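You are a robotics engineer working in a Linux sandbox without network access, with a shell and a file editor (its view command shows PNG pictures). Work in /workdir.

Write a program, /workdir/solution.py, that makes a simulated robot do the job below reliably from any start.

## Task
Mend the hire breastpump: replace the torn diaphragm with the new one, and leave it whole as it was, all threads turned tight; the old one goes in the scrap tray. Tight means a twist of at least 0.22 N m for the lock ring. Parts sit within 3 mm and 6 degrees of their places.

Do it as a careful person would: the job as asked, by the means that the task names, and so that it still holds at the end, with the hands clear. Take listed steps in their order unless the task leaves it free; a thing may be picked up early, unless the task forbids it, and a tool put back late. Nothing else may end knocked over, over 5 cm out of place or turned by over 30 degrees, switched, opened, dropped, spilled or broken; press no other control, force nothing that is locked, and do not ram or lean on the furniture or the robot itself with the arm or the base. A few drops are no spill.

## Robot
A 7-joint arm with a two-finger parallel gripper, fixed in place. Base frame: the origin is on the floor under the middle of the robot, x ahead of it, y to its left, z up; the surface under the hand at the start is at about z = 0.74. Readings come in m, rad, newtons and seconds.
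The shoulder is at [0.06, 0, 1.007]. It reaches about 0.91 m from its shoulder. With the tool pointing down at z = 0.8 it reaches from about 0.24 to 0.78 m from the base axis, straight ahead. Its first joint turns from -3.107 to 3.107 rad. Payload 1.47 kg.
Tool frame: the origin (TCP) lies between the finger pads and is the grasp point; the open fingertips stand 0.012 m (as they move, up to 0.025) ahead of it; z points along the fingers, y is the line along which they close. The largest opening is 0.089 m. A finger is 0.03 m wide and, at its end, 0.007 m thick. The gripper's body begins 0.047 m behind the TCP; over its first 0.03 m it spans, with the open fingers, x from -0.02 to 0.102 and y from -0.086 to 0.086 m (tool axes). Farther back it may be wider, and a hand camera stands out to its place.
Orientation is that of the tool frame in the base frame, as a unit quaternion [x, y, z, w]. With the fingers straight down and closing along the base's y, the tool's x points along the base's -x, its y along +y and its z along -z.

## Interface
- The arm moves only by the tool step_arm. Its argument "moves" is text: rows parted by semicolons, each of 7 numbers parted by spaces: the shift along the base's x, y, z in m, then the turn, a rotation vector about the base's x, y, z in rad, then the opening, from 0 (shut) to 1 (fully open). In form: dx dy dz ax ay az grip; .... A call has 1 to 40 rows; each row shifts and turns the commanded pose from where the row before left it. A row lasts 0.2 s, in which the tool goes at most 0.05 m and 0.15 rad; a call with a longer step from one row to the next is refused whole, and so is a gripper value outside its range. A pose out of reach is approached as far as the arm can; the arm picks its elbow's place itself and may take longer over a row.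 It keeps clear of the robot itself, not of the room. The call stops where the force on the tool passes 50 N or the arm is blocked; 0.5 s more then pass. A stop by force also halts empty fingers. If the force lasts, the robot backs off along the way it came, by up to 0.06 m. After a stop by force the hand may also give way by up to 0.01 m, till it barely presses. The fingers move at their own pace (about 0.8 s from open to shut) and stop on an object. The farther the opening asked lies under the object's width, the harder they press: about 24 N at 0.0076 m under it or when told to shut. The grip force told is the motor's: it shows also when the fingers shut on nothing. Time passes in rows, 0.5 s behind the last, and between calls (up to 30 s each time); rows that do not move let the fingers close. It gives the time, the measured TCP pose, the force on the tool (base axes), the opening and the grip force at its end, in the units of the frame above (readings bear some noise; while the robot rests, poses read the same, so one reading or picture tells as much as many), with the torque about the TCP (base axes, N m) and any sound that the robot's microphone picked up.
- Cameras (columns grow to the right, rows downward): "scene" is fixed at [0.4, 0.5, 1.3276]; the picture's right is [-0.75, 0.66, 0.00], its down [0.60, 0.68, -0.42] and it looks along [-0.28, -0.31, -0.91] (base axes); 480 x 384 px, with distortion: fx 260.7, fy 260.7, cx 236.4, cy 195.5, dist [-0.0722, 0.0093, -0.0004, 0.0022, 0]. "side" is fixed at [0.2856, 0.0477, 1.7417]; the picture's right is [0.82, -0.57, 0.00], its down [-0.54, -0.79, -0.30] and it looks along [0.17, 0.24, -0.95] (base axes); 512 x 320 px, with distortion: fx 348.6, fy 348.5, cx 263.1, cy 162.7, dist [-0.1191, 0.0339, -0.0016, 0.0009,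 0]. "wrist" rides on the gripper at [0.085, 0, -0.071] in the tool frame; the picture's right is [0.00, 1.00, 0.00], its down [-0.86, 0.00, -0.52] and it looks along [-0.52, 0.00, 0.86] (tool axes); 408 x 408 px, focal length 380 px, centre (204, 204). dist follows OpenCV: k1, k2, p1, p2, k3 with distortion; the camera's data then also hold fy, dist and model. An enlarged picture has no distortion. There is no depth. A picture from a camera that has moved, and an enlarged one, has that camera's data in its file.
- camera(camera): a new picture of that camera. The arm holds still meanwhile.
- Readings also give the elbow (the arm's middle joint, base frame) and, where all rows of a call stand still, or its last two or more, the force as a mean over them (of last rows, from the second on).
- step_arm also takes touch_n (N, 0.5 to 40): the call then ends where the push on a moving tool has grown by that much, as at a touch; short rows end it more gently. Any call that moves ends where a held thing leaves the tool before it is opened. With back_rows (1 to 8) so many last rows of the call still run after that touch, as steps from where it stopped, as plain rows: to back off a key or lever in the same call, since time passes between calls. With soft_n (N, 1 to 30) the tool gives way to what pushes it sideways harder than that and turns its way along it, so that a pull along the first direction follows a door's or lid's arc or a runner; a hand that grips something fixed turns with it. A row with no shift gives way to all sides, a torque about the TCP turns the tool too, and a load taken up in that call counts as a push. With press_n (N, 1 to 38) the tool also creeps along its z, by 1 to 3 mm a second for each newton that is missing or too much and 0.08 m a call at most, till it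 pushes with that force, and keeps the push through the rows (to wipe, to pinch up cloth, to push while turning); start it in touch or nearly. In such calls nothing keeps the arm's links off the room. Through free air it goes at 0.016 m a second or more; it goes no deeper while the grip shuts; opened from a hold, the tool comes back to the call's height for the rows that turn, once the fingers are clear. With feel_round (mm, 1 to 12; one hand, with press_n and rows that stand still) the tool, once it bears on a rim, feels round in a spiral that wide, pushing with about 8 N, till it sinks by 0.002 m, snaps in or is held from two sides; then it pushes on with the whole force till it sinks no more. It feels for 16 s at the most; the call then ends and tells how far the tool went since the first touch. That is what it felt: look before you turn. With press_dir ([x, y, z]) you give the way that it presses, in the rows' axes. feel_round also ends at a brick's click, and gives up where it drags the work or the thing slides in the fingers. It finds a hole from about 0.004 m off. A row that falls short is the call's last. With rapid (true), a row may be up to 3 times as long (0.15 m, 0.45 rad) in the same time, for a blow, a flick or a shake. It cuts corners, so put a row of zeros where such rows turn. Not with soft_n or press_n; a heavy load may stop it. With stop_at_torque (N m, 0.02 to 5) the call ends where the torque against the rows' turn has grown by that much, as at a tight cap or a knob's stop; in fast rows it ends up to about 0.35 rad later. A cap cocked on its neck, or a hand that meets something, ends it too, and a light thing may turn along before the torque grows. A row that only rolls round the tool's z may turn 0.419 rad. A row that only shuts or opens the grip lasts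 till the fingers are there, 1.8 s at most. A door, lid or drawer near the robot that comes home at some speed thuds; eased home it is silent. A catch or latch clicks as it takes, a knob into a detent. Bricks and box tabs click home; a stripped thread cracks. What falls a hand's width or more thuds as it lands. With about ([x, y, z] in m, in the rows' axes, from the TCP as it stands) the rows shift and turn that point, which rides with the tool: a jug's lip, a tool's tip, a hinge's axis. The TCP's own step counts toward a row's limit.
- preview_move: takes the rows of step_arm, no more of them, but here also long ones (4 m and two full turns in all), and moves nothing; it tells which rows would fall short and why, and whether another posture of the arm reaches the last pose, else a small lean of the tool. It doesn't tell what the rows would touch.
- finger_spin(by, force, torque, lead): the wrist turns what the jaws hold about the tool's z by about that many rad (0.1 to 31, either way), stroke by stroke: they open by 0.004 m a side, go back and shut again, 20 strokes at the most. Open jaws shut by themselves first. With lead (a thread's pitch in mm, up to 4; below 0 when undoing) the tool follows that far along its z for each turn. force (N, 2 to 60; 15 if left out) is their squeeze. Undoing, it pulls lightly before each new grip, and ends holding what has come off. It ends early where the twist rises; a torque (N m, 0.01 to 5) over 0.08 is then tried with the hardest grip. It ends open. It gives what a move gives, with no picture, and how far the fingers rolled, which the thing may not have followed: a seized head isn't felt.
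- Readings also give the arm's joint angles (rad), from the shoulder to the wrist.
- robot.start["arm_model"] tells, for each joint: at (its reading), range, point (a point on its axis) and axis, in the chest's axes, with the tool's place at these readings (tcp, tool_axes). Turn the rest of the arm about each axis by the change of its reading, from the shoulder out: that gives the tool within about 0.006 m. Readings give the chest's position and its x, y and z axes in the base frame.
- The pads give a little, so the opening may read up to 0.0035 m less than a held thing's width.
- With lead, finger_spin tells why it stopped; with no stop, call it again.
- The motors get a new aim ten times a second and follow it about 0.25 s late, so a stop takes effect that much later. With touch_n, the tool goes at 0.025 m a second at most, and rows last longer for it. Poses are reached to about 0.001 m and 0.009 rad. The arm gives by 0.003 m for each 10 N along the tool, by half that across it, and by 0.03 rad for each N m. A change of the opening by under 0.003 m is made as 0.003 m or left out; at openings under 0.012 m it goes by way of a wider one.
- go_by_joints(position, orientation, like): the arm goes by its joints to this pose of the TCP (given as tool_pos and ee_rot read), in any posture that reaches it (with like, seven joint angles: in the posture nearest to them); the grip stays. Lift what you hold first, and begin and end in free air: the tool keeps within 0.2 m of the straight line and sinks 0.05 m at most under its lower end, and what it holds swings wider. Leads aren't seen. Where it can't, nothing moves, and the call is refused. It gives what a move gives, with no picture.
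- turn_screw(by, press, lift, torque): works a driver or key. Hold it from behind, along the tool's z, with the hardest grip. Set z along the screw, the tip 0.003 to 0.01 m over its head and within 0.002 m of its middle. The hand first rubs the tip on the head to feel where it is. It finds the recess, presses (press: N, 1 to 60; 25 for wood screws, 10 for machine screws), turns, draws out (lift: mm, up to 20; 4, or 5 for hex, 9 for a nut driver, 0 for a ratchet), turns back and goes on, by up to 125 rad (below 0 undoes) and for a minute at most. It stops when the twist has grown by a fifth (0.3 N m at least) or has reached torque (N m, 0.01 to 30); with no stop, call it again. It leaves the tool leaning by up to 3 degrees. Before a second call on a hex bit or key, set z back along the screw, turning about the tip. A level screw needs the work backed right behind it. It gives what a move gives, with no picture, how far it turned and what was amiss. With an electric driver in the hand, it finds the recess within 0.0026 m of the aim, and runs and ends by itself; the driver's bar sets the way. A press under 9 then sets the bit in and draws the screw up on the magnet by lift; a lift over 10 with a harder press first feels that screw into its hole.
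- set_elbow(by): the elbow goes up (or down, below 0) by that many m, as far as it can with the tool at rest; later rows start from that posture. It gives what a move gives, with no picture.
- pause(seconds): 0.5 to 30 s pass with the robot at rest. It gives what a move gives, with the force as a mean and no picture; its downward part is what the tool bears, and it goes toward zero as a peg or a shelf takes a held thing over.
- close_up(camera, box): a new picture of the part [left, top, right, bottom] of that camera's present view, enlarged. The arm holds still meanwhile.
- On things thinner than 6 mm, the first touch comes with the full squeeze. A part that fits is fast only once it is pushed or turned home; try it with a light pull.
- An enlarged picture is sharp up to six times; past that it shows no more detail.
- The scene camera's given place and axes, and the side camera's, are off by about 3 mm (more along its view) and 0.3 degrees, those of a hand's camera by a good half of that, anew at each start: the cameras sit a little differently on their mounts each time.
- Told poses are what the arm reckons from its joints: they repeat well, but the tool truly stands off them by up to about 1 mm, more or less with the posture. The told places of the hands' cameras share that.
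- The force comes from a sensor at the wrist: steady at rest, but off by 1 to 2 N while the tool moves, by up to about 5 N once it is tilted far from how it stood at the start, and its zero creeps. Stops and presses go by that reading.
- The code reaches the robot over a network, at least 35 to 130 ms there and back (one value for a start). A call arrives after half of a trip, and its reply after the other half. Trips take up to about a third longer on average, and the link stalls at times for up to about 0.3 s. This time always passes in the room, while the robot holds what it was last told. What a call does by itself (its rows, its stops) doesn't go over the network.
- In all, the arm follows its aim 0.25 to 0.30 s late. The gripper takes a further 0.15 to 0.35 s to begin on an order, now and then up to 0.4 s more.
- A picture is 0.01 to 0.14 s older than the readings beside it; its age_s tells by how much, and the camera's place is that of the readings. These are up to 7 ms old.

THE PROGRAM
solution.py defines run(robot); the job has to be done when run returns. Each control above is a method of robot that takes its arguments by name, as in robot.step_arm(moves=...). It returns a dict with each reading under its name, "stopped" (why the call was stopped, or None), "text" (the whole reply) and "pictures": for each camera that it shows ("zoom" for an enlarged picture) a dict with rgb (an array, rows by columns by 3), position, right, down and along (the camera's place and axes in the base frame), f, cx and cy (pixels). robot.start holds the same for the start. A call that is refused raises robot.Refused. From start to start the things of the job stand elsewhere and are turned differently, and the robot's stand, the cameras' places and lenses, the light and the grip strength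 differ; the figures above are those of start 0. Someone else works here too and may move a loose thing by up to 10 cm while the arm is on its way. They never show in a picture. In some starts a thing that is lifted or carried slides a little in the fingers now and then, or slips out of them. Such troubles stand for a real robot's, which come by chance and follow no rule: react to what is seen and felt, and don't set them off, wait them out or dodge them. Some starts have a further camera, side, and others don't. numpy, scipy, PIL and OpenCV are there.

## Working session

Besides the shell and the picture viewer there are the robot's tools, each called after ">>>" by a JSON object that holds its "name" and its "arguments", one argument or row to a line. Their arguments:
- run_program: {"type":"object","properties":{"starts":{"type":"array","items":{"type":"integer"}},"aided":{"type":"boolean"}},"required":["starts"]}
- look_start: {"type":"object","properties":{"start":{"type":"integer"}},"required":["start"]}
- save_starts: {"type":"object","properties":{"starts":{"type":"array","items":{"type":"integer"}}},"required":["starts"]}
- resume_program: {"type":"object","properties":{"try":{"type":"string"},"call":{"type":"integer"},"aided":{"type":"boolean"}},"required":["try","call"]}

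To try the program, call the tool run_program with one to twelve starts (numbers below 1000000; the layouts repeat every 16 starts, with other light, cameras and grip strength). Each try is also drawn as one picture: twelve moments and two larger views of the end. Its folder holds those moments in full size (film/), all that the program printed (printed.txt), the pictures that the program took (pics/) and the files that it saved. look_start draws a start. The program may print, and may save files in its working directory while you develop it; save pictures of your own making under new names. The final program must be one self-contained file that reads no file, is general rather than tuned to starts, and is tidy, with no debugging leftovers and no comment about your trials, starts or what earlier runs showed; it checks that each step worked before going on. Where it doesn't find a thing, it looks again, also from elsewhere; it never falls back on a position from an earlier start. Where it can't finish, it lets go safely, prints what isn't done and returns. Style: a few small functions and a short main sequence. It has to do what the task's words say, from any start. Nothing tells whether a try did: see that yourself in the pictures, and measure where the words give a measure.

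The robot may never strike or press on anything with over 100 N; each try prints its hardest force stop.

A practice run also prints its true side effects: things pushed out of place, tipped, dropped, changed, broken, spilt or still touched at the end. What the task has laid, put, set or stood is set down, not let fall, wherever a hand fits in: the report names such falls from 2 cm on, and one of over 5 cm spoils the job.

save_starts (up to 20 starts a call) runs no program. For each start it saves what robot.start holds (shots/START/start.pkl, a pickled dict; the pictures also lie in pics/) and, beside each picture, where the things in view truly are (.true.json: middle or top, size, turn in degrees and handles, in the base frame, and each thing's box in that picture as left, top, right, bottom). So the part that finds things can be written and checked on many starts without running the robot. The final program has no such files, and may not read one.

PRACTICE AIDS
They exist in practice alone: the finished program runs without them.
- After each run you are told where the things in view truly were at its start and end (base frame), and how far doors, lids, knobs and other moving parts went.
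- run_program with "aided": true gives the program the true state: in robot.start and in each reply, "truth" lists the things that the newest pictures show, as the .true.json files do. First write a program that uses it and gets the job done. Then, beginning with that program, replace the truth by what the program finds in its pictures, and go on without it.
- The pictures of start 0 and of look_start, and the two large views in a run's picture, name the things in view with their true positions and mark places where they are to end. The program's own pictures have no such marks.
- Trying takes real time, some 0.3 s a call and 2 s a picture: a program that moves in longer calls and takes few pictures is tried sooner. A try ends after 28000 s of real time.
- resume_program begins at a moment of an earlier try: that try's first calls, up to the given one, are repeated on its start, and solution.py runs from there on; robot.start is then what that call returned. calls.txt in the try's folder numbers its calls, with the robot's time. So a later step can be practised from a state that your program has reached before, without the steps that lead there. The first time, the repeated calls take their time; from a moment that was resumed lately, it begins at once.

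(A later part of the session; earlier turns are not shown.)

```bash
cd /workdir && cat mot.py
```

```text
# ---------------------------------------------------------------- moving

class Failed(Exception):
    """The job can't go on."""


class Dropped(Exception):
    """The part is no longer between the fingers."""


def azimuth(place):
    return np.arctan2(place[1] - SHOULDER[1], place[0] - SHOULDER[0])


def outward(angle, radius, z):
    return at(SHOULDER[:2] + radius * np.array([np.cos(angle), np.sin(angle)]), z)


def lean_for(place):
    """The least outward lean of the fingers that keeps the wrist within easy reach."""
    leans = np.arange(0, 0.9, 0.02)
    out = apart(place, SHOULDER) - 0.247 * np.sin(leans) - 0.076 * np.cos(leans)
    up = CARRY_HEIGHT - SHOULDER[2] + 0.247 * np.cos(leans) - 0.076 * np.sin(leans)
    return leans[np.argmin(np.maximum(np.hypot(out, up), 0.63))]


def attitude(place, lean=0.0, roll=0.0, aside=0.0):
    """The tool over a place. It leans away from the robot, or by an angle `aside` of that, and
    with no roll its camera is on the side that it leans to."""
    return Rotation.from_euler("ZYZ", [azimuth(place) + aside, -lean, np.pi - roll]) * FINGERS_DOWN


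class Arm:
    """The robot's controls, with its latest readings and the pose it was last told."""

    def __init__(self, robot):
        self.robot = robot
        self.opening = OPEN
        self.holding = False
        self.camera_shift = np.zeros(3)
        self.read(robot.start)
        self.aim, self.aim_rot = self.pos, self.rot

    def read(self, reply):
        self.pos, self.rot = np.array(reply["tool_pos"]), Rotation.from_quat(reply["ee_rot"])
        self.width, self.joints = reply["gripper_width"], reply["joint angles"]
        self.load = np.array([reply["contact_force"], reply["wrist_torque"]])
        if reply["stopped"] or "out of reach" in reply["text"]:
            self.aim, self.aim_rot = self.pos, self.rot
        if self.holding and ("left the tool" in reply["text"] or self.width < self.opening + 0.003):
            self.holding = False
            raise Dropped
        return reply

    def step(self, pos, rot=None, stride=0.025, **options):
        """Go straight to a pose; tells whether something stopped the move."""
        rot = self.aim_rot if rot is None else rot
        shift, turn = pos - self.aim, (rot * self.aim_rot.inv()).as_rotvec()
        count = min(40, int(max(np.linalg.norm(shift) / stride, np.linalg.norm(turn) / 0.12)) + 1)
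        row = " ".join(f"{x:.6f}" for x in [*shift / count, *turn / count, self.opening / OPEN])
        self.aim, self.aim_rot = pos, rot
        return self.read(self.robot.step_arm(moves=";".join([row] * count), **options))["stopped"]

    def go(self, pos, rot=None, stride=0.025):
        """A move through free air, which has to arrive. Contacts shift the pose that the robot
        counts its rows from, so this is reckoned anew from where it ends."""
        rot = self.aim_rot if rot is None else rot
        for _ in range(3):
            stopped = self.step(pos, rot, stride)
            if stopped:
                raise Failed(stopped)
            miss, twist = self.pos - pos, (self.rot * rot.inv()).as_rotvec()
            if np.linalg.norm(miss) < 0.002 and np.linalg.norm(twist) < 0.02:
                self.aim, self.aim_rot = pos + 0.3 * miss, Rotation.from_rotvec(0.3 * twist) * rot
                return
            self.aim, self.aim_rot = self.pos, self.rot
        if np.linalg.norm(miss) > 0.01:
            raise Failed(f"the arm doesn't reach {pos.round(2)}")

    def feel_down(self, pos):
        """Sink towards a place until something is touched; tells whether it was."""
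        return bool(self.step(pos, stride=0.0025, touch_n=4))

    def rise(self, z):
        if self.aim[2] < z - 0.002:
            self.go(at(self.aim, z), stride=0.012)

    def swing(self, pos, rot, roll):
        """Go by the joints, into the posture that has the elbow straight up."""
        try:
            self.read(self.robot.go_by_joints(
                position=pos.tolist(), orientation=rot.as_quat().tolist(),
                like=[azimuth(pos), 0, 0, 1.9, 0, 1.2, roll]))
            self.aim, self.aim_rot = pos, rot
        except self.robot.Refused:
            self.step(pos, rot)

    def travel(self, pos, rot):
        """Go to a pose over the tops of the things on the table."""
        if apart(pos, self.aim) > 0.05:
            self.rise(CARRY_HEIGHT)
            if abs(self.joints[2]) > 1.3:
                self.rise(CARRY_HEIGHT + 0.05)
                self.swing(self.aim, self.aim_rot, self.joints[6])
            if pos[2] < CARRY_HEIGHT:
                self.go(at(pos, CARRY_HEIGHT), rot)
        self.go(pos, rot)

    def set_fingers(self, opening):
        self.opening, self.holding = min(opening, OPEN), False
        self.step(self.aim)

    def spin(self, by, torque, lead):
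        reply = self.read(self.robot.finger_spin(by=by, force=30, torque=torque, lead=lead))
        self.aim, self.aim_rot = self.pos, self.rot
        return reply["stopped"] or ""

    def view(self):
        picture = self.robot.camera(camera="wrist")["pictures"]["wrist"]
        return View(picture, self.rot.apply(self.camera_shift),
                    finger_corners(self.pos, self.rot, self.width))

    def view_close(self, place, rot):
        """A near view of a place, past whatever the fingers hold."""
        self.travel(place + 0.015 * UP - rot.apply([0.03, 0, 0.08]), rot)
        return self.view()

    def view_from_above(self, place):
        """A wide view, with the camera looking straight down. The arm swings there in short arcs."""
        start, end = azimuth(self.aim), azimuth(place)
        if self.aim[2] < SURVEY_HEIGHT - 0.01:
            self.rise(CARRY_HEIGHT)
            self.step(outward(start, min(apart(self.aim, SHOULDER), 0.62), SURVEY_HEIGHT))
        radius = np.clip(apart(place, SHOULDER) - 0.04, 0.38, 0.72)
        for angle in np.linspace(start, end, int(abs(end - start) / 0.8) + 2)[1:]:
            pos = outward(angle, radius, SURVEY_HEIGHT)
            self.swing(pos, attitude(pos, lean=0.55), roll=0)
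        return self.view()


# ---------------------------------------------------------------- finding

class Bench:
    """Finds the things, and keeps where each was last seen and where the table is bare."""

    def __init__(self, arm):
        self.arm = arm
        self.places = {}
        self.wide_views = []
        self.taken = []

    def views_all_round(self):
        """New views from the fixed cameras, then from the hand, nearest places first."""
        robot, start = self.arm.robot, self.arm.pos
        for camera in sorted(set(robot.start["pictures"]) - {"wrist"}):
            yield View(robot.camera(camera=camera)["pictures"][camera], zoom=3)
        places = [outward(angle, radius, TABLE) for radius, count in ((0.45, 5), (0.75, 8))
                  for angle in np.linspace(-1.4, 1.4, count)]
        for place in sorted(places, key=lambda place: apart(place, start)):
            yield self.arm.view_from_above(place)

    def confirm(self, part, place, levels):
        """Look for the part around a place, from above; tells whether it is there."""
        self.wide_views.append(self.arm.view_from_above(place))
        seen = spot(self.wide_views[-1], part, place, 0.2, levels)
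        if seen:
            self.note(part, seen.foot)
        return bool(seen)

    def note(self, part, foot):
        self.places[part] = foot
        if foot[2] > PUMP_TOP:
            self.places[NECK] = at(foot, PUMP_TOP)

    def search(self, part, levels):
        """Find the part where it was last seen, or else anywhere in reach."""
        if part in self.places and self.confirm(part, self.places[part], levels):
            return
        for view in self.views_all_round():
            self.wide_views.append(view)
            for seen in islice(matches(view, part, at(SHOULDER, TABLE), 0.95, levels), 3):
                if self.confirm(part, seen.foot, levels):
                    return
        raise Failed(f"the {part.name} is nowhere to be seen")

    def measure(self, part, view):
        """Update the part's place from a near view; tells how far off it was."""
        place = self.places[part]
        seen = spot(view, part, place, 0.05, [place[2]])
        if not seen:
            return np.inf
        self.note(part, seen.foot)
        return apart(seen.foot, place)

    def locate(self, part, lean=0.0):
        """Go and measure the part's place from near by, following it if it has been moved."""
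        for _ in range(5):
            place = self.places[part]
            off = self.measure(part, self.arm.view_close(place, self.approach(part, place, lean)))
            if off < 0.015:
                return self.places[part]
            if off == np.inf:
                self.search(part, [place[2]])
        raise Failed(f"the {part.name} can't be made out")

    def ring_misfit(self):
        """The shift of the hand's camera that would make views of the ring from opposite sides
        agree with each other and with the height of a tight ring."""
        ring = self.locate(RING)
        rows, feet = [], []
        for roll in (-1.5, 1.5):
            view = self.arm.view_close(ring, attitude(ring, roll=roll))
            seen = spot(view, RING, ring, 0.012, [RING_TIGHT])
            if not seen:
                return None
            feet.append(refine(view, RING, seen.foot, UPRIGHT, np.eye(3)).foot - RING_TIGHT * UP)
            rows.append(np.hstack([-self.arm.rot.as_matrix(), np.eye(3)[:, :2]]))
        return np.linalg.lstsq(np.vstack(rows), np.concatenate(feet), rcond=None)[0][:3]

    def room(self, points, part):
        """How far points of the table are from its edge and from every thing but this part."""
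        cells = grid(self.places[NECK], 0.6, 0.01, TABLE)
        bare = np.any([bare_table(view, cells) for view in self.wide_views], axis=0)
        depth = ndimage.distance_transform_edt(bare) - ndimage.distance_transform_edt(~bare)
        index = np.moveaxis((points - cells[0, 0])[..., :2], -1, 0) / 0.01
        room = [0.01 * ndimage.map_coordinates(depth, index, order=1, mode="nearest")]
        room += [apart(points, place) - (0.13 if other is NECK else other.width / 2)
                 for other, place in self.places.items() if other is not part]
        return np.min(room + [apart(points, place) - 0.03 for place in self.taken], axis=0)

    def approach(self, part, place, lean=0.0):
        """The tool's attitude at a place that leaves most room for its fingers and camera."""
        needed = lean_for(place)
        if lean > needed + 0.4:  # leaning straight out, the wrist would be in line with the forearm
            return attitude(place, lean, aside=1.2)
        if needed or abs(lean) > 0.02 or place[2] > PUMP_TOP or part in (NECK, TRAY):
            return attitude(place, max(lean, needed) if needed else lean)
        side = part.width / 2 + 0.035
        rolls = np.linspace(-2.4, 2.4, 13)
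        hand = [attitude(place, roll=roll).apply([(0, side, 0), (0, -side, 0), (0.09, 0, 0)])
                for roll in rolls]
        lack = np.maximum(0.03 - self.room(place + hand, part), 0)
        return attitude(place, roll=rolls[np.argmin(lack ** 2 @ [1, 1, 0.3] + 2e-5 * abs(rolls))])

    def free_spot(self, part, lean):
        """Go to a place of the table that is seen to be bare, near the pump and in easy reach."""
        cells = grid(self.places[NECK], 0.5, 0.01, TABLE).reshape(-1, 3)
        way = apart(cells, self.places[NECK]) + 5 * np.maximum(abs(apart(cells, SHOULDER) - 0.48), 0.1)
        for _ in range(6):
            place = cells[np.argmin(way - 10 * np.minimum(self.room(cells, part), 0.08))]
            view = self.arm.view_close(place, self.approach(part, place, lean))
            if bare_table(view, grid(place, 0.035, 0.005, TABLE)).mean() > 0.9:
                return place
            self.taken.append(place)
        raise Failed(f"there is no room on the table for the {part.name}")


# ---------------------------------------------------------------- handling

# How a part sits in the fingers: its foot in the tool's frame, and the lean that holds it upright.
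Hold = namedtuple("Hold", "foot lean")


def grasp(bench, part, lean):
    """Close the fingers on the part; gives its foot and attitude in the tool's frame."""
    arm = bench.arm
    for _ in range(5):
        arm.set_fingers(part.width + 0.024)
        foot = bench.locate(part, lean)
        rot = bench.approach(part, foot, lean)
        corner = HALF_FINGER * min(1, 2 * rot.apply([1, 0, 0])[2])
        hold = part.grip * UP - rot.apply([-corner, 0, tip_ahead(part.width)])
        arm.go(foot + hold + 0.045 * UP, rot)
        arm.robot.pause(seconds=0.7)
        if bench.measure(part, arm.view()) > 0.003:
            continue
        foot = bench.places[part]
        arm.go(foot + hold + 0.025 * UP)
        if not arm.step(foot + hold, stride=0.004, touch_n=6):
            arm.set_fingers(part.width - 0.009)
            if abs(arm.width - part.width) < 0.004:
                arm.holding = True
                return Hold(arm.rot.inv().apply(foot - arm.pos) * [1, 0, 1], np.arcsin(rot.apply([1, 0, 0])[2]))
            arm.set_fingers(part.width + 0.024)
        arm.rise(CARRY_HEIGHT)
    raise Failed(f"the fingers get no hold of the {part.name}")


def unscrew(arm):
    for _ in range(3):
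        if "come off" in arm.spin(by=-22, torque=1.0, lead=-3):
            return
    raise Failed("the lock ring doesn't come off")


def peel(bench):
    """Lift the gripped dome off the torn diaphragm, which tends to cling to it. Drawn up at a
    slant, the diaphragm's cup drags on the neck's wall and stays behind."""
    arm = bench.arm
    seat, rot = arm.pos, arm.aim_rot
    near_side = SPOKES[SPOKES @ rot.apply([1, 0, 0]) > 0.8]
    flange = bench.places[DOME] + 0.0252 * near_side
    for side in SPOKES[np.arange(8) * 18 % len(SPOKES)]:
        arm.step(seat + 0.004 * side, stride=0.002)
        arm.step(seat + 0.007 * side + 0.009 * UP, stride=0.0005)
        arm.go(seat + 0.009 * UP, rot, stride=0.002)
        view = arm.view()
        if is_yellow(view.read(view.colours, flange[None])).mean() > 0.7:
            return
        arm.step(seat, stride=0.002)
    raise Failed("the torn diaphragm sticks to the dome")


def lower(arm, pos, rot, beyond=0.012, fit=0):
    """Sink until the held part bears on something, at most `beyond` past `pos`; tells how far above
    `pos` the tool ends. Where a rim stops a part that fits over it (1) or into it (-1), the
    torque of a light push shows on which side, and the part is shifted off it."""
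    arm.go(pos + 0.042 * UP, rot)
    unloaded = arm.load
    for _ in range(7):
        touched = arm.feel_down(at(arm.aim, pos[2] - beyond))
        stop = arm.pos
        if not (touched and fit and 0.003 < stop[2] - pos[2] < 0.02):
            break
        arm.step(stop - 0.003 * UP, stride=0.001)
        push, twist = arm.load - unloaded
        side = np.cross(UP, twist - np.cross(rot.apply([0, 0, 0.02]), push))
        arm.go(stop + 0.003 * UP + fit * 0.001 * side / (np.linalg.norm(side) + 0.005), rot, 0.002)
    return stop[2] - pos[2]


def check_ring_hold(arm, hold):
    """How the ring sits in the fingers, taken anew from a picture if it has slid."""
    upright = arm.rot * Rotation.from_rotvec([0, np.pi - hold.lean, 0])
    seen = spot_held(arm.view(), RING, arm.pos + arm.rot.apply(hold.foot), upright, arm.rot)
    foot, axis = arm.rot.inv().apply([seen.foot - arm.pos, seen.rot.apply(UP)])
    now = Hold(foot * [1, 0, 1], np.arcsin(axis[0]))
    slid = np.linalg.norm(now.foot - hold.foot) > 0.002 or abs(now.lean - hold.lean) > 0.07
    return now if slid and seen.score > RING.sure else hold


def set_down(bench, part, hold, base, z):
    """Carry the held part to its base, or to a free spot of the table, and let go of it there."""
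    arm = bench.arm
    for attempt in range(4):
        arm.rise(CARRY_HEIGHT)
        goal = at(bench.locate(base, hold.lean), z) if base else bench.free_spot(part, hold.lean)
        if part is RING:
            hold = check_ring_hold(arm, hold)
        rot = bench.approach(base or part, goal, hold.lean)
        pos = goal - rot.apply(hold.foot)
        if base is DOME:  # the ring is left to settle on its thread by itself
            there = lower(arm, pos, rot, beyond=-0.0045, fit=1) < 0.0065
        else:  # a wrong height means that the pump was moved or, if not, that the part has slid
            gap = lower(arm, pos, rot, fit=-(base is NECK))
            there = abs(gap) < (0.0035 if z > PUMP_TOP and not attempt else 0.012)
        if there:
            arm.set_fingers(part.width + 0.02)
            bench.places[part] = goal
            arm.rise(arm.aim[2] + 0.045)
            return goal
    raise Failed(f"the {part.name} doesn't go into its place")


def move(bench, part, base=None, z=TABLE, within=np.inf, loosen=None):
    """Take a part to its base, or to a free spot of the table, and see that it stands there."""
    arm = bench.arm
    for _ in range(8):
        try:
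            hold = grasp(bench, part, lean_for(bench.places[base]) if base else 0.0)
            if part is RING and bench.places[RING][2] > PUMP_TOP:
                unscrew(arm)
            if loosen:
                loosen(bench)
                loosen = None
            goal = set_down(bench, part, hold, base, z)
        except Dropped:
            levels = {TABLE, PUMP_TOP, z, bench.places[part][2]}
            bench.places[part] = at(arm.pos, TABLE)
            arm.set_fingers(OPEN)
            bench.search(part, levels)
            continue
        foot = bench.locate(part)
        if apart(foot, bench.locate(TRAY) if base is TRAY else goal) < within:
            return
    raise Failed(f"the {part.name} doesn't stay in its place")


def survey(bench):
    bench.search(NEW, [TABLE])
    bench.search(TRAY, [TABLE])
    bench.search(RING, [RING_TIGHT])
    bench.arm.camera_shift = bench.ring_misfit()
    ring = bench.locate(RING)
    bench.places.update({NECK: at(ring, PUMP_TOP), TORN: at(ring, DIAPHRAGM_SEAT), DOME: at(ring, DOME_SEAT)})


def tighten(bench):
    arm = bench.arm
    ring = bench.places[RING]
    arm.go(at(ring, CARRY_HEIGHT - 0.02), attitude(ring))
    arm.step(ring + (RING.grip + tip_ahead(RING.width)) * UP, stride=0.004, touch_n=6)
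    for _ in range(3):
        if "rose to the torque" in arm.spin(by=25, torque=0.35, lead=3):
            break
    arm.set_fingers(OPEN)
    arm.rise(CARRY_HEIGHT)
    bench.places[RING] = at(ring, RING_TIGHT)
    print(bench.ring_misfit())


def run(robot):
    arm = Arm(robot)
    bench = Bench(arm)
    steps = [
        ("find the things", lambda: survey(bench)),
        ("take off the lock ring", lambda: move(bench, RING)),
        ("take off the dome", lambda: move(bench, DOME, loosen=peel)),
        ("scrap the torn diaphragm", lambda: move(bench, TORN, TRAY, TRAY_FLOOR, within=0.03)),
        ("seat the new diaphragm", lambda: move(bench, NEW, NECK, DIAPHRAGM_SEAT, within=0.003)),
        ("put the dome back", lambda: move(bench, DOME, NEW, DOME_SEAT, within=0.002)),
        ("put the lock ring back", lambda: move(bench, RING, DOME, RING_LOOSE, within=0.005)),
        ("tighten the lock ring", lambda: tighten(bench)),
    ]
    for number, (_, step) in enumerate(steps):
        try:
            step()
        except (Failed, robot.Refused) as trouble:
            print(f"Stopped: {trouble}. Not done:", ", ".join(name for name, _ in steps[number:]))
            return
    print("The pump is mended.")
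```

```bash
cd /workdir && cat vis.py
```

```text
"""Mend the hire breastpump: swap the torn diaphragm for the new one and close the pump again."""
from collections import namedtuple
from itertools import islice

import cv2
import numpy as np
from scipy import ndimage
from scipy.optimize import least_squares
from scipy.spatial.transform import Rotation

UP = np.array([0.0, 0.0, 1.0])
UPRIGHT = Rotation.identity()

# The robot.
SHOULDER = np.array([0.06, 0.0, 1.007])
FINGERS_DOWN = Rotation.from_quat([0, 1, 0, 0])
OPEN = 0.0888            # largest opening of the fingers
HALF_FINGER = 0.015      # half of a finger's width

# Heights. A part's place is its foot: the middle of its underside.
TABLE = 0.74
TRAY_FLOOR = TABLE + 0.004
TRAY_RIM = TABLE + 0.028
PUMP_TOP = TABLE + 0.068
DIAPHRAGM_SEAT = PUMP_TOP + 0.005
DOME_SEAT = PUMP_TOP + 0.0185
RING_TIGHT = PUMP_TOP + 0.008
RING_LOOSE = PUMP_TOP + 0.014
CARRY_HEIGHT = PUMP_TOP + 0.10     # of the TCP: a held part clears the closed pump
SURVEY_HEIGHT = TABLE + 0.34       # of the TCP: the hand clears the standing leaflet


# ---------------------------------------------------------------- colours (logarithmic RGB)

def blue(c):
    return c[..., 2] - c[..., 0]


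def magenta(c):
    return (c[..., 0] + c[..., 2]) / 2 - c[..., 1]


def is_purple(c):
    return (magenta(c) > 0.11) & (blue(c) > -0.35)


def is_yellow(c):
    return (magenta(c) < -0.1) & (blue(c) < -0.35)


def is_red(c):
    return (magenta(c) > 0.16) & (blue(c) < -0.4)


def is_plain(c):
    return ~(is_purple(c) | is_yellow(c) | is_red(c))


def lighter(a, b):
    return (a - b).mean(axis=-1)


# A round part is a set of circles (radius, height over its foot): those that make its outline,
# the edge of its mouth, and a band on its face. `paint` tests the colours on, within and around
# that band. The fingers take it where it is `width` wide, their tips `grip` over its foot.
# A match counts from the score `sure` on.
Part = namedtuple("Part", "name sure outline mouth band paint width grip height", defaults=[0] * 7)

RING = Part("lock ring", 0.5, ((0.030, 0.0), (0.030, 0.015)), (0.0208, 0.017), (0.026, 0.017),
            lambda band, core, around: is_purple(band), 0.060, 0.002, 0.017)
DOME = Part("dome", 0.33, ((0.026, 0.0), (0.026, 0.003), (0.020, 0.021), (0.015, 0.026)),
            (0.020, 0.003), (0.023, 0.003),
            lambda band, core, around: is_plain(band) & (lighter(band, core) < 0.25),
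            0.040, 0.006, 0.034)
NEW = Part("new diaphragm", 0.6, ((0.026, 0.011), (0.026, 0.0135)), (0.019, 0.0135), (0.0225, 0.0135),
           lambda band, core, around: is_plain(band) & (lighter(band, core) > 0.05)
           & (lighter(around, band) < 0.2), 0.012, 0.0155, 0.029)
TORN = NEW._replace(name="torn diaphragm", paint=lambda band, core, around: is_yellow(band))
NECK = Part("neck", 0.5, ((0.026, 0.0), (0.026, 0.016)), (0.021, 0.016), (0.0235, 0.016),
            lambda band, core, around: is_plain(band) & (lighter(around, band) > 0.15),
            0.052, 0.0, 0.016)
TRAY = Part("scrap tray", 0.5, width=0.15)

Sighting = namedtuple("Sighting", "foot rot score")

ANGLES = np.linspace(0, 2 * np.pi, 48, endpoint=False)
SPOKES = np.stack([np.cos(ANGLES), np.sin(ANGLES), 0 * ANGLES], axis=-1)


def at(point, z):
    return np.array([point[0], point[1], z])


def apart(a, b):
    """Level distance."""
    return np.linalg.norm((a - b)[..., :2], axis=-1)


def in_batches(function, items):
    return np.concatenate([[]] + [function(items[i:i + 5000]) for i in range(0, len(items), 5000)])


def grid(middle, reach, step, z):
    """Points of a level square around `middle`, as rows by columns by 3."""
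    line = np.arange(-reach, reach + step / 2, step)
    return np.stack(np.meshgrid(middle[0] + line, middle[1] + line, [z], indexing="ij"), -1)[:, :, 0]


# ---------------------------------------------------------------- seeing

class View:
    """A picture, read at points of the base frame."""

    def __init__(self, picture, shift=0.0, hidden=(), zoom=1):
        self.picture, self.zoom = picture, zoom
        self.eye = np.array(picture["position"]) + shift
        self.axes = np.array([picture["right"], picture["down"], picture["along"]])
        large = cv2.resize(picture["rgb"], None, fx=zoom, fy=zoom, interpolation=cv2.INTER_CUBIC)
        smooth = cv2.GaussianBlur(large.astype(np.float32), (0, 0), 0.8)
        self.colours = np.log(smooth + 8)
        self.clear = np.ones(smooth.shape[:2], np.uint8)
        for corners in hidden:
            cv2.fillConvexPoly(self.clear, cv2.convexHull(self.pixels(corners).astype(np.int32)), 0)
        slope = (ndimage.gaussian_filter(self.colours, (2, 2, 0), order=(0, 1, 0))
                 + 1j * ndimage.gaussian_filter(self.colours, (2, 2, 0), order=(1, 0, 0)))
        edges = self.clear * (slope ** 2).sum(-1) / ((abs(slope) ** 2).sum(-1) + 0.015 ** 2)
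        self.edges = np.dstack([edges.real, edges.imag])  # twice the edges' direction, as a vector

    def pixels(self, points):
        pic = self.picture
        seen = (points - self.eye) @ self.axes.T
        x, y = np.moveaxis(seen[..., :2] / np.maximum(seen[..., 2:], 1e-3), -1, 0)
        if "dist" in pic:
            k1, k2, p1, p2, k3 = pic["dist"]
            r = np.minimum(x * x + y * y, 3)
            scale = 1 + r * (k1 + r * (k2 + r * k3)) + 2 * (p1 * y + p2 * x)
            x, y = x * scale + p2 * r, y * scale + p1 * r
        pixels = np.stack([pic["cx"] + pic["f"] * x, pic["cy"] + pic.get("fy", pic["f"]) * y], -1)
        return (pixels + 0.5) * self.zoom - 0.5

    def read(self, layer, points):
        """A layer's values at rows by columns of points; zero outside the picture."""
        return cv2.remap(layer, self.pixels(points).astype(np.float32), None, cv2.INTER_LINEAR)

    def normals(self, points, tangents):
        """Unit normals in the picture, as complex numbers, of edges along these tangents."""
        across = (self.pixels(points + 0.001 * tangents) - self.pixels(points)) @ [1j, -1]
        return across / np.maximum(abs(across), 1e-9)


def circle(ring, spokes):
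    return ring[..., :1] * spokes + ring[..., 1:] * UP


def edge_points(view, part, feet, rot, spokes=SPOKES):
    """The part's outline and mouth as seen with its foot at each of `feet`: points, outward
    directions and tangents."""
    rings = np.array(part.outline)
    sight = rot.inv().apply(view.eye - feet)
    slant = (sight @ spokes.T / sight[:, 2:])[..., None]
    outline = circle(rings[np.argmax(rings[:, 0] - rings[:, 1] * slant, axis=-1)], spokes)
    mouth = np.broadcast_to(circle(np.array(part.mouth), spokes), outline.shape)
    points = feet[:, None] + np.concatenate([outline, mouth], axis=1) @ rot.as_matrix().T
    both = np.vstack([spokes, spokes])
    return points, rot.apply(both), rot.apply(np.cross(UP, both))


def edge_match(view, part, feet, rot):
    """For each foot, the share of the part's edges that the picture shows there."""
    points, _, tangents = edge_points(view, part, feet, rot, SPOKES[::2])
    found = view.read(view.edges, points) @ [1, 1j]
    return (found / view.normals(points, tangents) ** 2).real.mean(axis=1)


def paint_match(view, part, feet):
    """For each foot, the share of the upright part's face that has the right colours."""
    radius, height = part.band
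    colours = [view.read(view.colours, feet[:, None] + circle(np.array([r, height]), SPOKES[::4]))
               for r in (radius, radius - 0.008, radius + 0.012)]
    return (part.paint(*colours) & (colours[0][..., 0] > 0)).mean(axis=1)


def refine(view, part, foot, rot, shifts, turns=()):
    """Fit the part's edges to the picture's, shifting along and turning about the given axes."""
    shifts, turns = np.reshape(shifts, (-1, 3)), np.reshape(turns, (-1, 3))

    def moved(change):
        turn = Rotation.from_rotvec(change[len(shifts):] @ turns * 0.03)
        return foot + change[:len(shifts)] @ shifts * 0.001, turn

    def misfit(change):
        new_foot, turn = moved(change)
        gap = view.pixels(new_foot + turn.apply(points - foot)) - targets
        return np.r_[weights * (gap @ [1, 1j] / normals).real, 0.05 * change]

    for reach in (0.002, 0.0012, 0.0008):
        (points,), outward, tangents = edge_points(view, part, foot[None], rot)
        across = points[:, None] + np.linspace(-reach, reach, 41)[:, None] * outward[:, None]
        half = 0.0004 * outward[:, None]
        jump = view.read(view.colours, across + half) - view.read(view.colours, across - half)
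        jump = np.linalg.norm(jump, axis=-1)
        best = jump.argmax(axis=1)
        targets = view.pixels(across[np.arange(len(best)), best])
        normals = view.normals(points, tangents)
        weights = (np.minimum(jump.max(axis=1) / 0.1, 1) * (best % 40 > 0)
                   * view.read(view.clear, across).min(axis=1))
        fit = least_squares(misfit, np.zeros(len(shifts) + len(turns)), loss="cauchy", f_scale=0.6)
        foot, turn = moved(fit.x)
        rot = turn * rot
    return Sighting(foot, rot, edge_match(view, part, foot[None], rot)[0])


def matches(view, part, near, reach, levels):
    """Where the upright part shows within `reach` of a place, at one of the heights: best first."""
    if part is TRAY:
        yield from tray_matches(view, near, reach)
        return
    step = np.clip(np.linalg.norm(view.eye - near) / 130, 0.001, 0.004)
    feet = np.concatenate([grid(near, reach, step, z).reshape(-1, 3) for z in levels])
    feet = feet[in_batches(lambda some: paint_match(view, part, some), feet) > 0.45]
    scores = in_batches(lambda some: edge_match(view, part, some, UPRIGHT), feet)
    while scores.max(initial=0) > 0.8 * part.sure:
        foot = feet[scores.argmax()]
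        scores[apart(feet, foot) < 0.03] = 0
        seen = refine(view, part, foot, UPRIGHT, np.eye(3)[:2])
        if seen.score > part.sure:
            yield seen


def spot(view, part, near, reach, levels):
    return next(matches(view, part, near, reach, levels), None)


def tray_matches(view, near, reach):
    """The red patches that have the tray's length and width."""
    cells = grid(near, reach + 0.08, 0.004, TRAY_RIM - 0.004)
    red = ndimage.binary_closing(is_red(view.read(view.colours, cells)), iterations=2)
    patches, count = ndimage.label(red)
    for label in range(1, count + 1):
        middle, sides, _ = cv2.minAreaRect(cells[patches == label][:, :2].astype(np.float32))
        score = 1 - abs(np.sort(sides) / (0.10, 0.12) - 1).sum()
        if score > TRAY.sure:
            yield Sighting(at(middle, TABLE), UPRIGHT, score)


def bare_table(view, cells):
    """Which of these cells show the bare top: it is the bluest large area among them."""
    colours = view.read(view.colours, cells)
    untinted = (colours[..., 0] > 2) & (abs(magenta(colours)) < 0.09)
    if not untinted.any():
        return untinted
    top = untinted & (blue(colours) > np.percentile(blue(colours)[untinted], 85) - 0.13)
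    return top & (lighter(colours, np.median(colours[top], axis=0)) > -0.7)


def spot_held(view, part, foot, rot, tool):
    """The part between the fingers: it may have slid along the pads and turned about their axis."""
    x, y, z = tool.as_matrix().T
    slides = grid((0, 0), 0.012, 0.00075, 0).reshape(-1, 3) @ [x, z, y]
    fits = []
    for pitch in np.linspace(-0.4, 0.4, 11):
        turned = Rotation.from_rotvec(pitch * y) * rot
        scores = edge_match(view, part, foot + slides, turned)
        scores -= 0.1 * abs(pitch) + 3 * np.linalg.norm(slides, axis=1)
        fits.append(Sighting(foot + slides[scores.argmax()], turned, scores.max()))
    best = max(fits, key=lambda fit: fit.score)
    return refine(view, part, best.foot, best.rot, [x, y, z], [y])


def tip_ahead(width):
    """How far the fingertips stand ahead of the TCP: they swing forward as they close."""
    return np.sqrt(0.055 ** 2 - (width / 2 - 0.009) ** 2) - 0.030


def finger_corners(pos, rot, width):
    """For each finger, the corners of a wedge around it."""
    inner, tip = width / 2 - 0.001, tip_ahead(width) + 0.001
    wedge = [(inner, tip), (inner + 0.009, tip), (inner, -0.035), (inner + 0.028, -0.035)]
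    return [pos + rot.apply([(x, side * y, z) for x in (-0.017, 0.017) for y, z in wedge])
            for side in (-1, 1)]
```

```bash
cd /workdir && ls && cat mk base2.txt spy.py trc.py sm lg ed.py; ls -d runs/* tries/* 2>/dev/null | tail -30
```

```text
aided.py
an.py
base.txt
base2.txt
col.py
dims.py
dump.py
ed.py
ev.py
ims.pkl
lg
lib0.py
mk
mont.py
mot.py
ov.py
pics
runs
shots
shots.py
sm
solution.py
spy.py
start0
t1.py
t2.py
t3.py
t4.py
t5.py
trc.py
vis.py
#!/bin/bash
# mk [extra.py] : dev build ; mk final : clean build
if [ "$1" = final ]; then cat vis.py mot.py > solution.py; else cat vis.py mot.py $1 spy.py trc.py > solution.py; fi; python3 -c "import solution"
import numpy as np
def run(robot):
    g=[0.349]; log=[]; p0=np.array(robot.start['tool_pos'])
    def row(d,k=1,**kw):
        r=robot.step_arm(moves=';'.join(['%f %f %f 0 0 0 %.3f'%(*np.array(d)/1000/k,g[0])]*k),**kw)
        T={t['name']:t for t in r['truth']}; a,b=T['pump dome'],T['torn diaphragm']
        log.append(('p%s F%s d%s t%d/%d'%(np.round(1000*(r['tool_pos']-p0),1).tolist(),r['contact_force'],np.round(1000*np.subtract(a['centre'],b['centre'])).astype(int).tolist(),a['tilt'],b['tilt'])).replace(', ',','))
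        return a['centre'][2]-b['centre'][2]>0.0215
    def show(n): print(n,' | '.join(log)); log.clear()

# ---- development wrapper
import pickle as _pk
class Spy:
    def __init__(s,robot):
        s.robot=robot; s.start=robot.start; s.Refused=robot.Refused; s.T={}; s.n=0; s.shots=[]; s.log=[]; s.last=robot.start; s.tag=''; s.note('start',{},robot.start)
    def note(s,name,k,r):
        if 'tool_pos' in r: s.last=r
        L=s.last; ch=[]
        for t in r.get('truth') or []:
            if 'centre' not in t: continue
            o=s.T.get(t['name']); s.T[t['name']]=t
            if o is None or np.linalg.norm(np.subtract(o['centre'],t['centre']))>0.0012 or abs(o['tilt']-t['tilt'])>1:
                rel=Rotation.from_quat(L['ee_rot']).inv().apply(np.subtract(t['centre'],L['tool_pos']))
                ch.append('%s %s tilt%d yaw%d'%(t['name'],t['centre'],t['tilt'],t['yaw'])+(' rel%s'%np.round(rel*1000,1) if np.linalg.norm(rel)<0.04 else ''))
        kk={a:b for a,b in k.items() if a not in('moves','position','orientation','like')}
        extra=[l for l in r['text'].split('\n') if l.split(':')[0] not in s.start and not l.startswith(('joints allow','mean f','taken','stopped'))] if name not in ('close_up',) else []
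        s.log.append('%d %s%s '%(s.n,name,kk or '')+('t%.0f %s F%s w%.4f/%.0f j%s'%(L['time'],L['tool_pos'],str(L['contact_force'])+('T%s'%L['wrist_torque'] if np.linalg.norm(L['contact_force'])>2 else ''),L['gripper_width'],L['grip_force'],np.round(L['joint angles'],1)[[0,2,6]]) if 'tool_pos' in r else '')+(' STOP:'+r['stopped'][:110] if r['stopped'] else '')+(' %s'%extra if extra else '')+''.join('\n        '+c for c in ch))
        for c,p in r['pictures'].items(): s.shots.append(dict(n=s.n,cam=c,tag=s.tag,pic=dict(p),T=dict(s.T),pos=L['tool_pos'],rot=L['ee_rot'],w=L['gripper_width']))
    def __getattr__(s,name):
        def f(**k):
            s.n+=1
            try: r=getattr(s.robot,name)(**k)
            except s.Refused as e:
                s.log.append('%d %s REFUSED %s'%(s.n,name,e)); raise
            s.note(name,k,r); return r
        return f
_run=run
def run(robot):
    spy=Spy(robot)
    try: _run(spy)
    finally:
        open('log.txt','w').write('\n'.join(spy.log)); _pk.dump(spy.shots,open('shots.pkl','wb'))

# ---- development tracing
_SPY=[None]
def _foot(n):
    T=_SPY[0].T; t=T.get({'dome':'pump dome','neck':'hire breastpump'}.get(n,n))
    if t is None: return np.full(3,np.nan)
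    if n=='neck': y=np.radians(t['yaw']); return at(np.array(t['centre'])+0.012*np.array([-np.sin(y),np.cos(y),0]),PUMP_TOP)
    return np.array(t['centre'])-[0,0,t['size'][2]/2]
def _see(f):
    def g(view,part,*a,**k):
        r=f(view,part,*a,**k); s=_SPY[0]
        if r is None: s.log.append('    > %s %s NONE'%(f.__name__,part.name)); s.shots[-1]['tag']+='NONE %s;'%part.name; return r
        e=(r.foot-_foot(part.name))*1000
        s.log.append('    > %s %s %.2f %s tilt%.0f'%(f.__name__,part.name,r.score,'err%s'%e.round(1) if np.isfinite(e[0]) else r.foot.round(4),np.degrees(np.arccos(min(1,r.rot.apply(UP)[2])))))
        s.shots[-1]['tag']+='%s %s %.2f;'%(f.__name__,part.name,r.score); s.shots[-1]['shift']=view.eye-view.picture['position']; s.shots[-1].setdefault('seen',[]).append((f.__name__,part.name,r.foot,r.rot.as_quat(),r.score))
        return r
    return g
def _call(f):
    def g(*a,**k):
        _SPY[0].log.append('## %s %s'%(f.__name__,' '.join(x.name for x in a if isinstance(x,Part)))); return f(*a,**k)
    return g
for _n in ('spot','spot_held','spot_fallen'):
    if _n in globals(): globals()[_n]=_see(globals()[_n])
for _n in ('grasp','unscrew','peel','lower','set_down','tighten','let_go','recover','turn_over'):
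    if _n in globals(): globals()[_n]=_call(globals()[_n])
_run2=_run
def _run(spy): _SPY[0]=spy; _run2(spy)
#!/usr/bin/env python3
# sm RUNGLOB : one-line flow summary per run
import re,glob,sys
for f in sorted(glob.glob('runs/%s/log.txt'%sys.argv[1])):
    o=[];j3=0;fm=0;tag=''
    for l in open(f).read().split('\n'):
        m=re.search(r' j\[([^]]*)\]',l)
        if m: j3=max(j3,abs(float(m.group(1).split()[1])))
        if l.startswith('##'):
            w=l.split(); tag=w[1]
            if tag not in('set_down','unscrew'): o.append({'grasp':'G','lower':'L'}.get(w[1],w[1])+(w[2][0].replace('l','r') if len(w)>2 and tag=='grasp' else ''))
        elif l.endswith('NONE'): o.append('NONE')
        elif 'feel_round' in l: o.append('feel')
        elif 'left the tool' in l: o.append('DROP#'+l.split()[0])
        elif 'REFUSED' in l: o.append('REFUSED#'+l.split()[0])
        elif 'go_by' in l: o.append('^')
        elif tag=='peel' and 'camera{' in l: o.append('.')
        elif tag=='lower' and 'touch_n' in l: o.append('t' if 'STOP' in l else 'notouch')
        elif 'STOP' in l and 'spin' not in l: o.append('STOP#'+l.split()[0])
    print(f.split('/')[1],'j3=%.1f'%j3,' '.join(o).replace('L t','Lt'))
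#!/bin/bash
# lg RUN FROM_PATTERN NLINES : compact log view
sed -n "/$2/,\$p" runs/$1/log.txt | grep -v "camera{\|close_up" | sed -e 's/step_arm//' -e 's/diaphragm/d/g' -e 's/the force on the tool changed by as much.*/touch/' -e 's/, /,/g' -e 's/\([^0-9]\)0\./\1./g' -e 's/^        /  /' | cut -c1-170 | head -$3
def sub(f,a,b):
    s=open(f).read(); assert s.count(a)==1,(s.count(a),a); open(f,'w').write(s.replace(a,b))
def fn(f,name,new):
    import re
    s=open(f).read(); m=re.search(r'^( *)def %s\('%name,s,re.M); ind=len(m.group(1))
    e=re.search(r'\n\n+(?= {0,%d}\S)|\n*\Z'%ind,s[m.end():]); open(f,'w').write(s[:m.start()]+new.strip('\n')+s[m.end()+e.start():])
runs/013_start7
runs/013_start8
runs/013_start9
runs/014_start4
runs/015_start4
runs/016_start4
runs/018_start3
runs/018_start4
runs/019_start3
runs/020_start3
runs/021_start3
runs/022_start12
runs/022_start3
runs/022_start4
runs/022_start5
runs/023_start0
runs/023_start1
runs/023_start3
runs/023_start5
runs/023_start7
runs/023_start8
runs/024_start8
runs/025_start2
runs/025_start3
runs/025_start5
runs/025_start6
runs/025_start7
runs/025_start8
runs/026_start7
runs/027_start2
```

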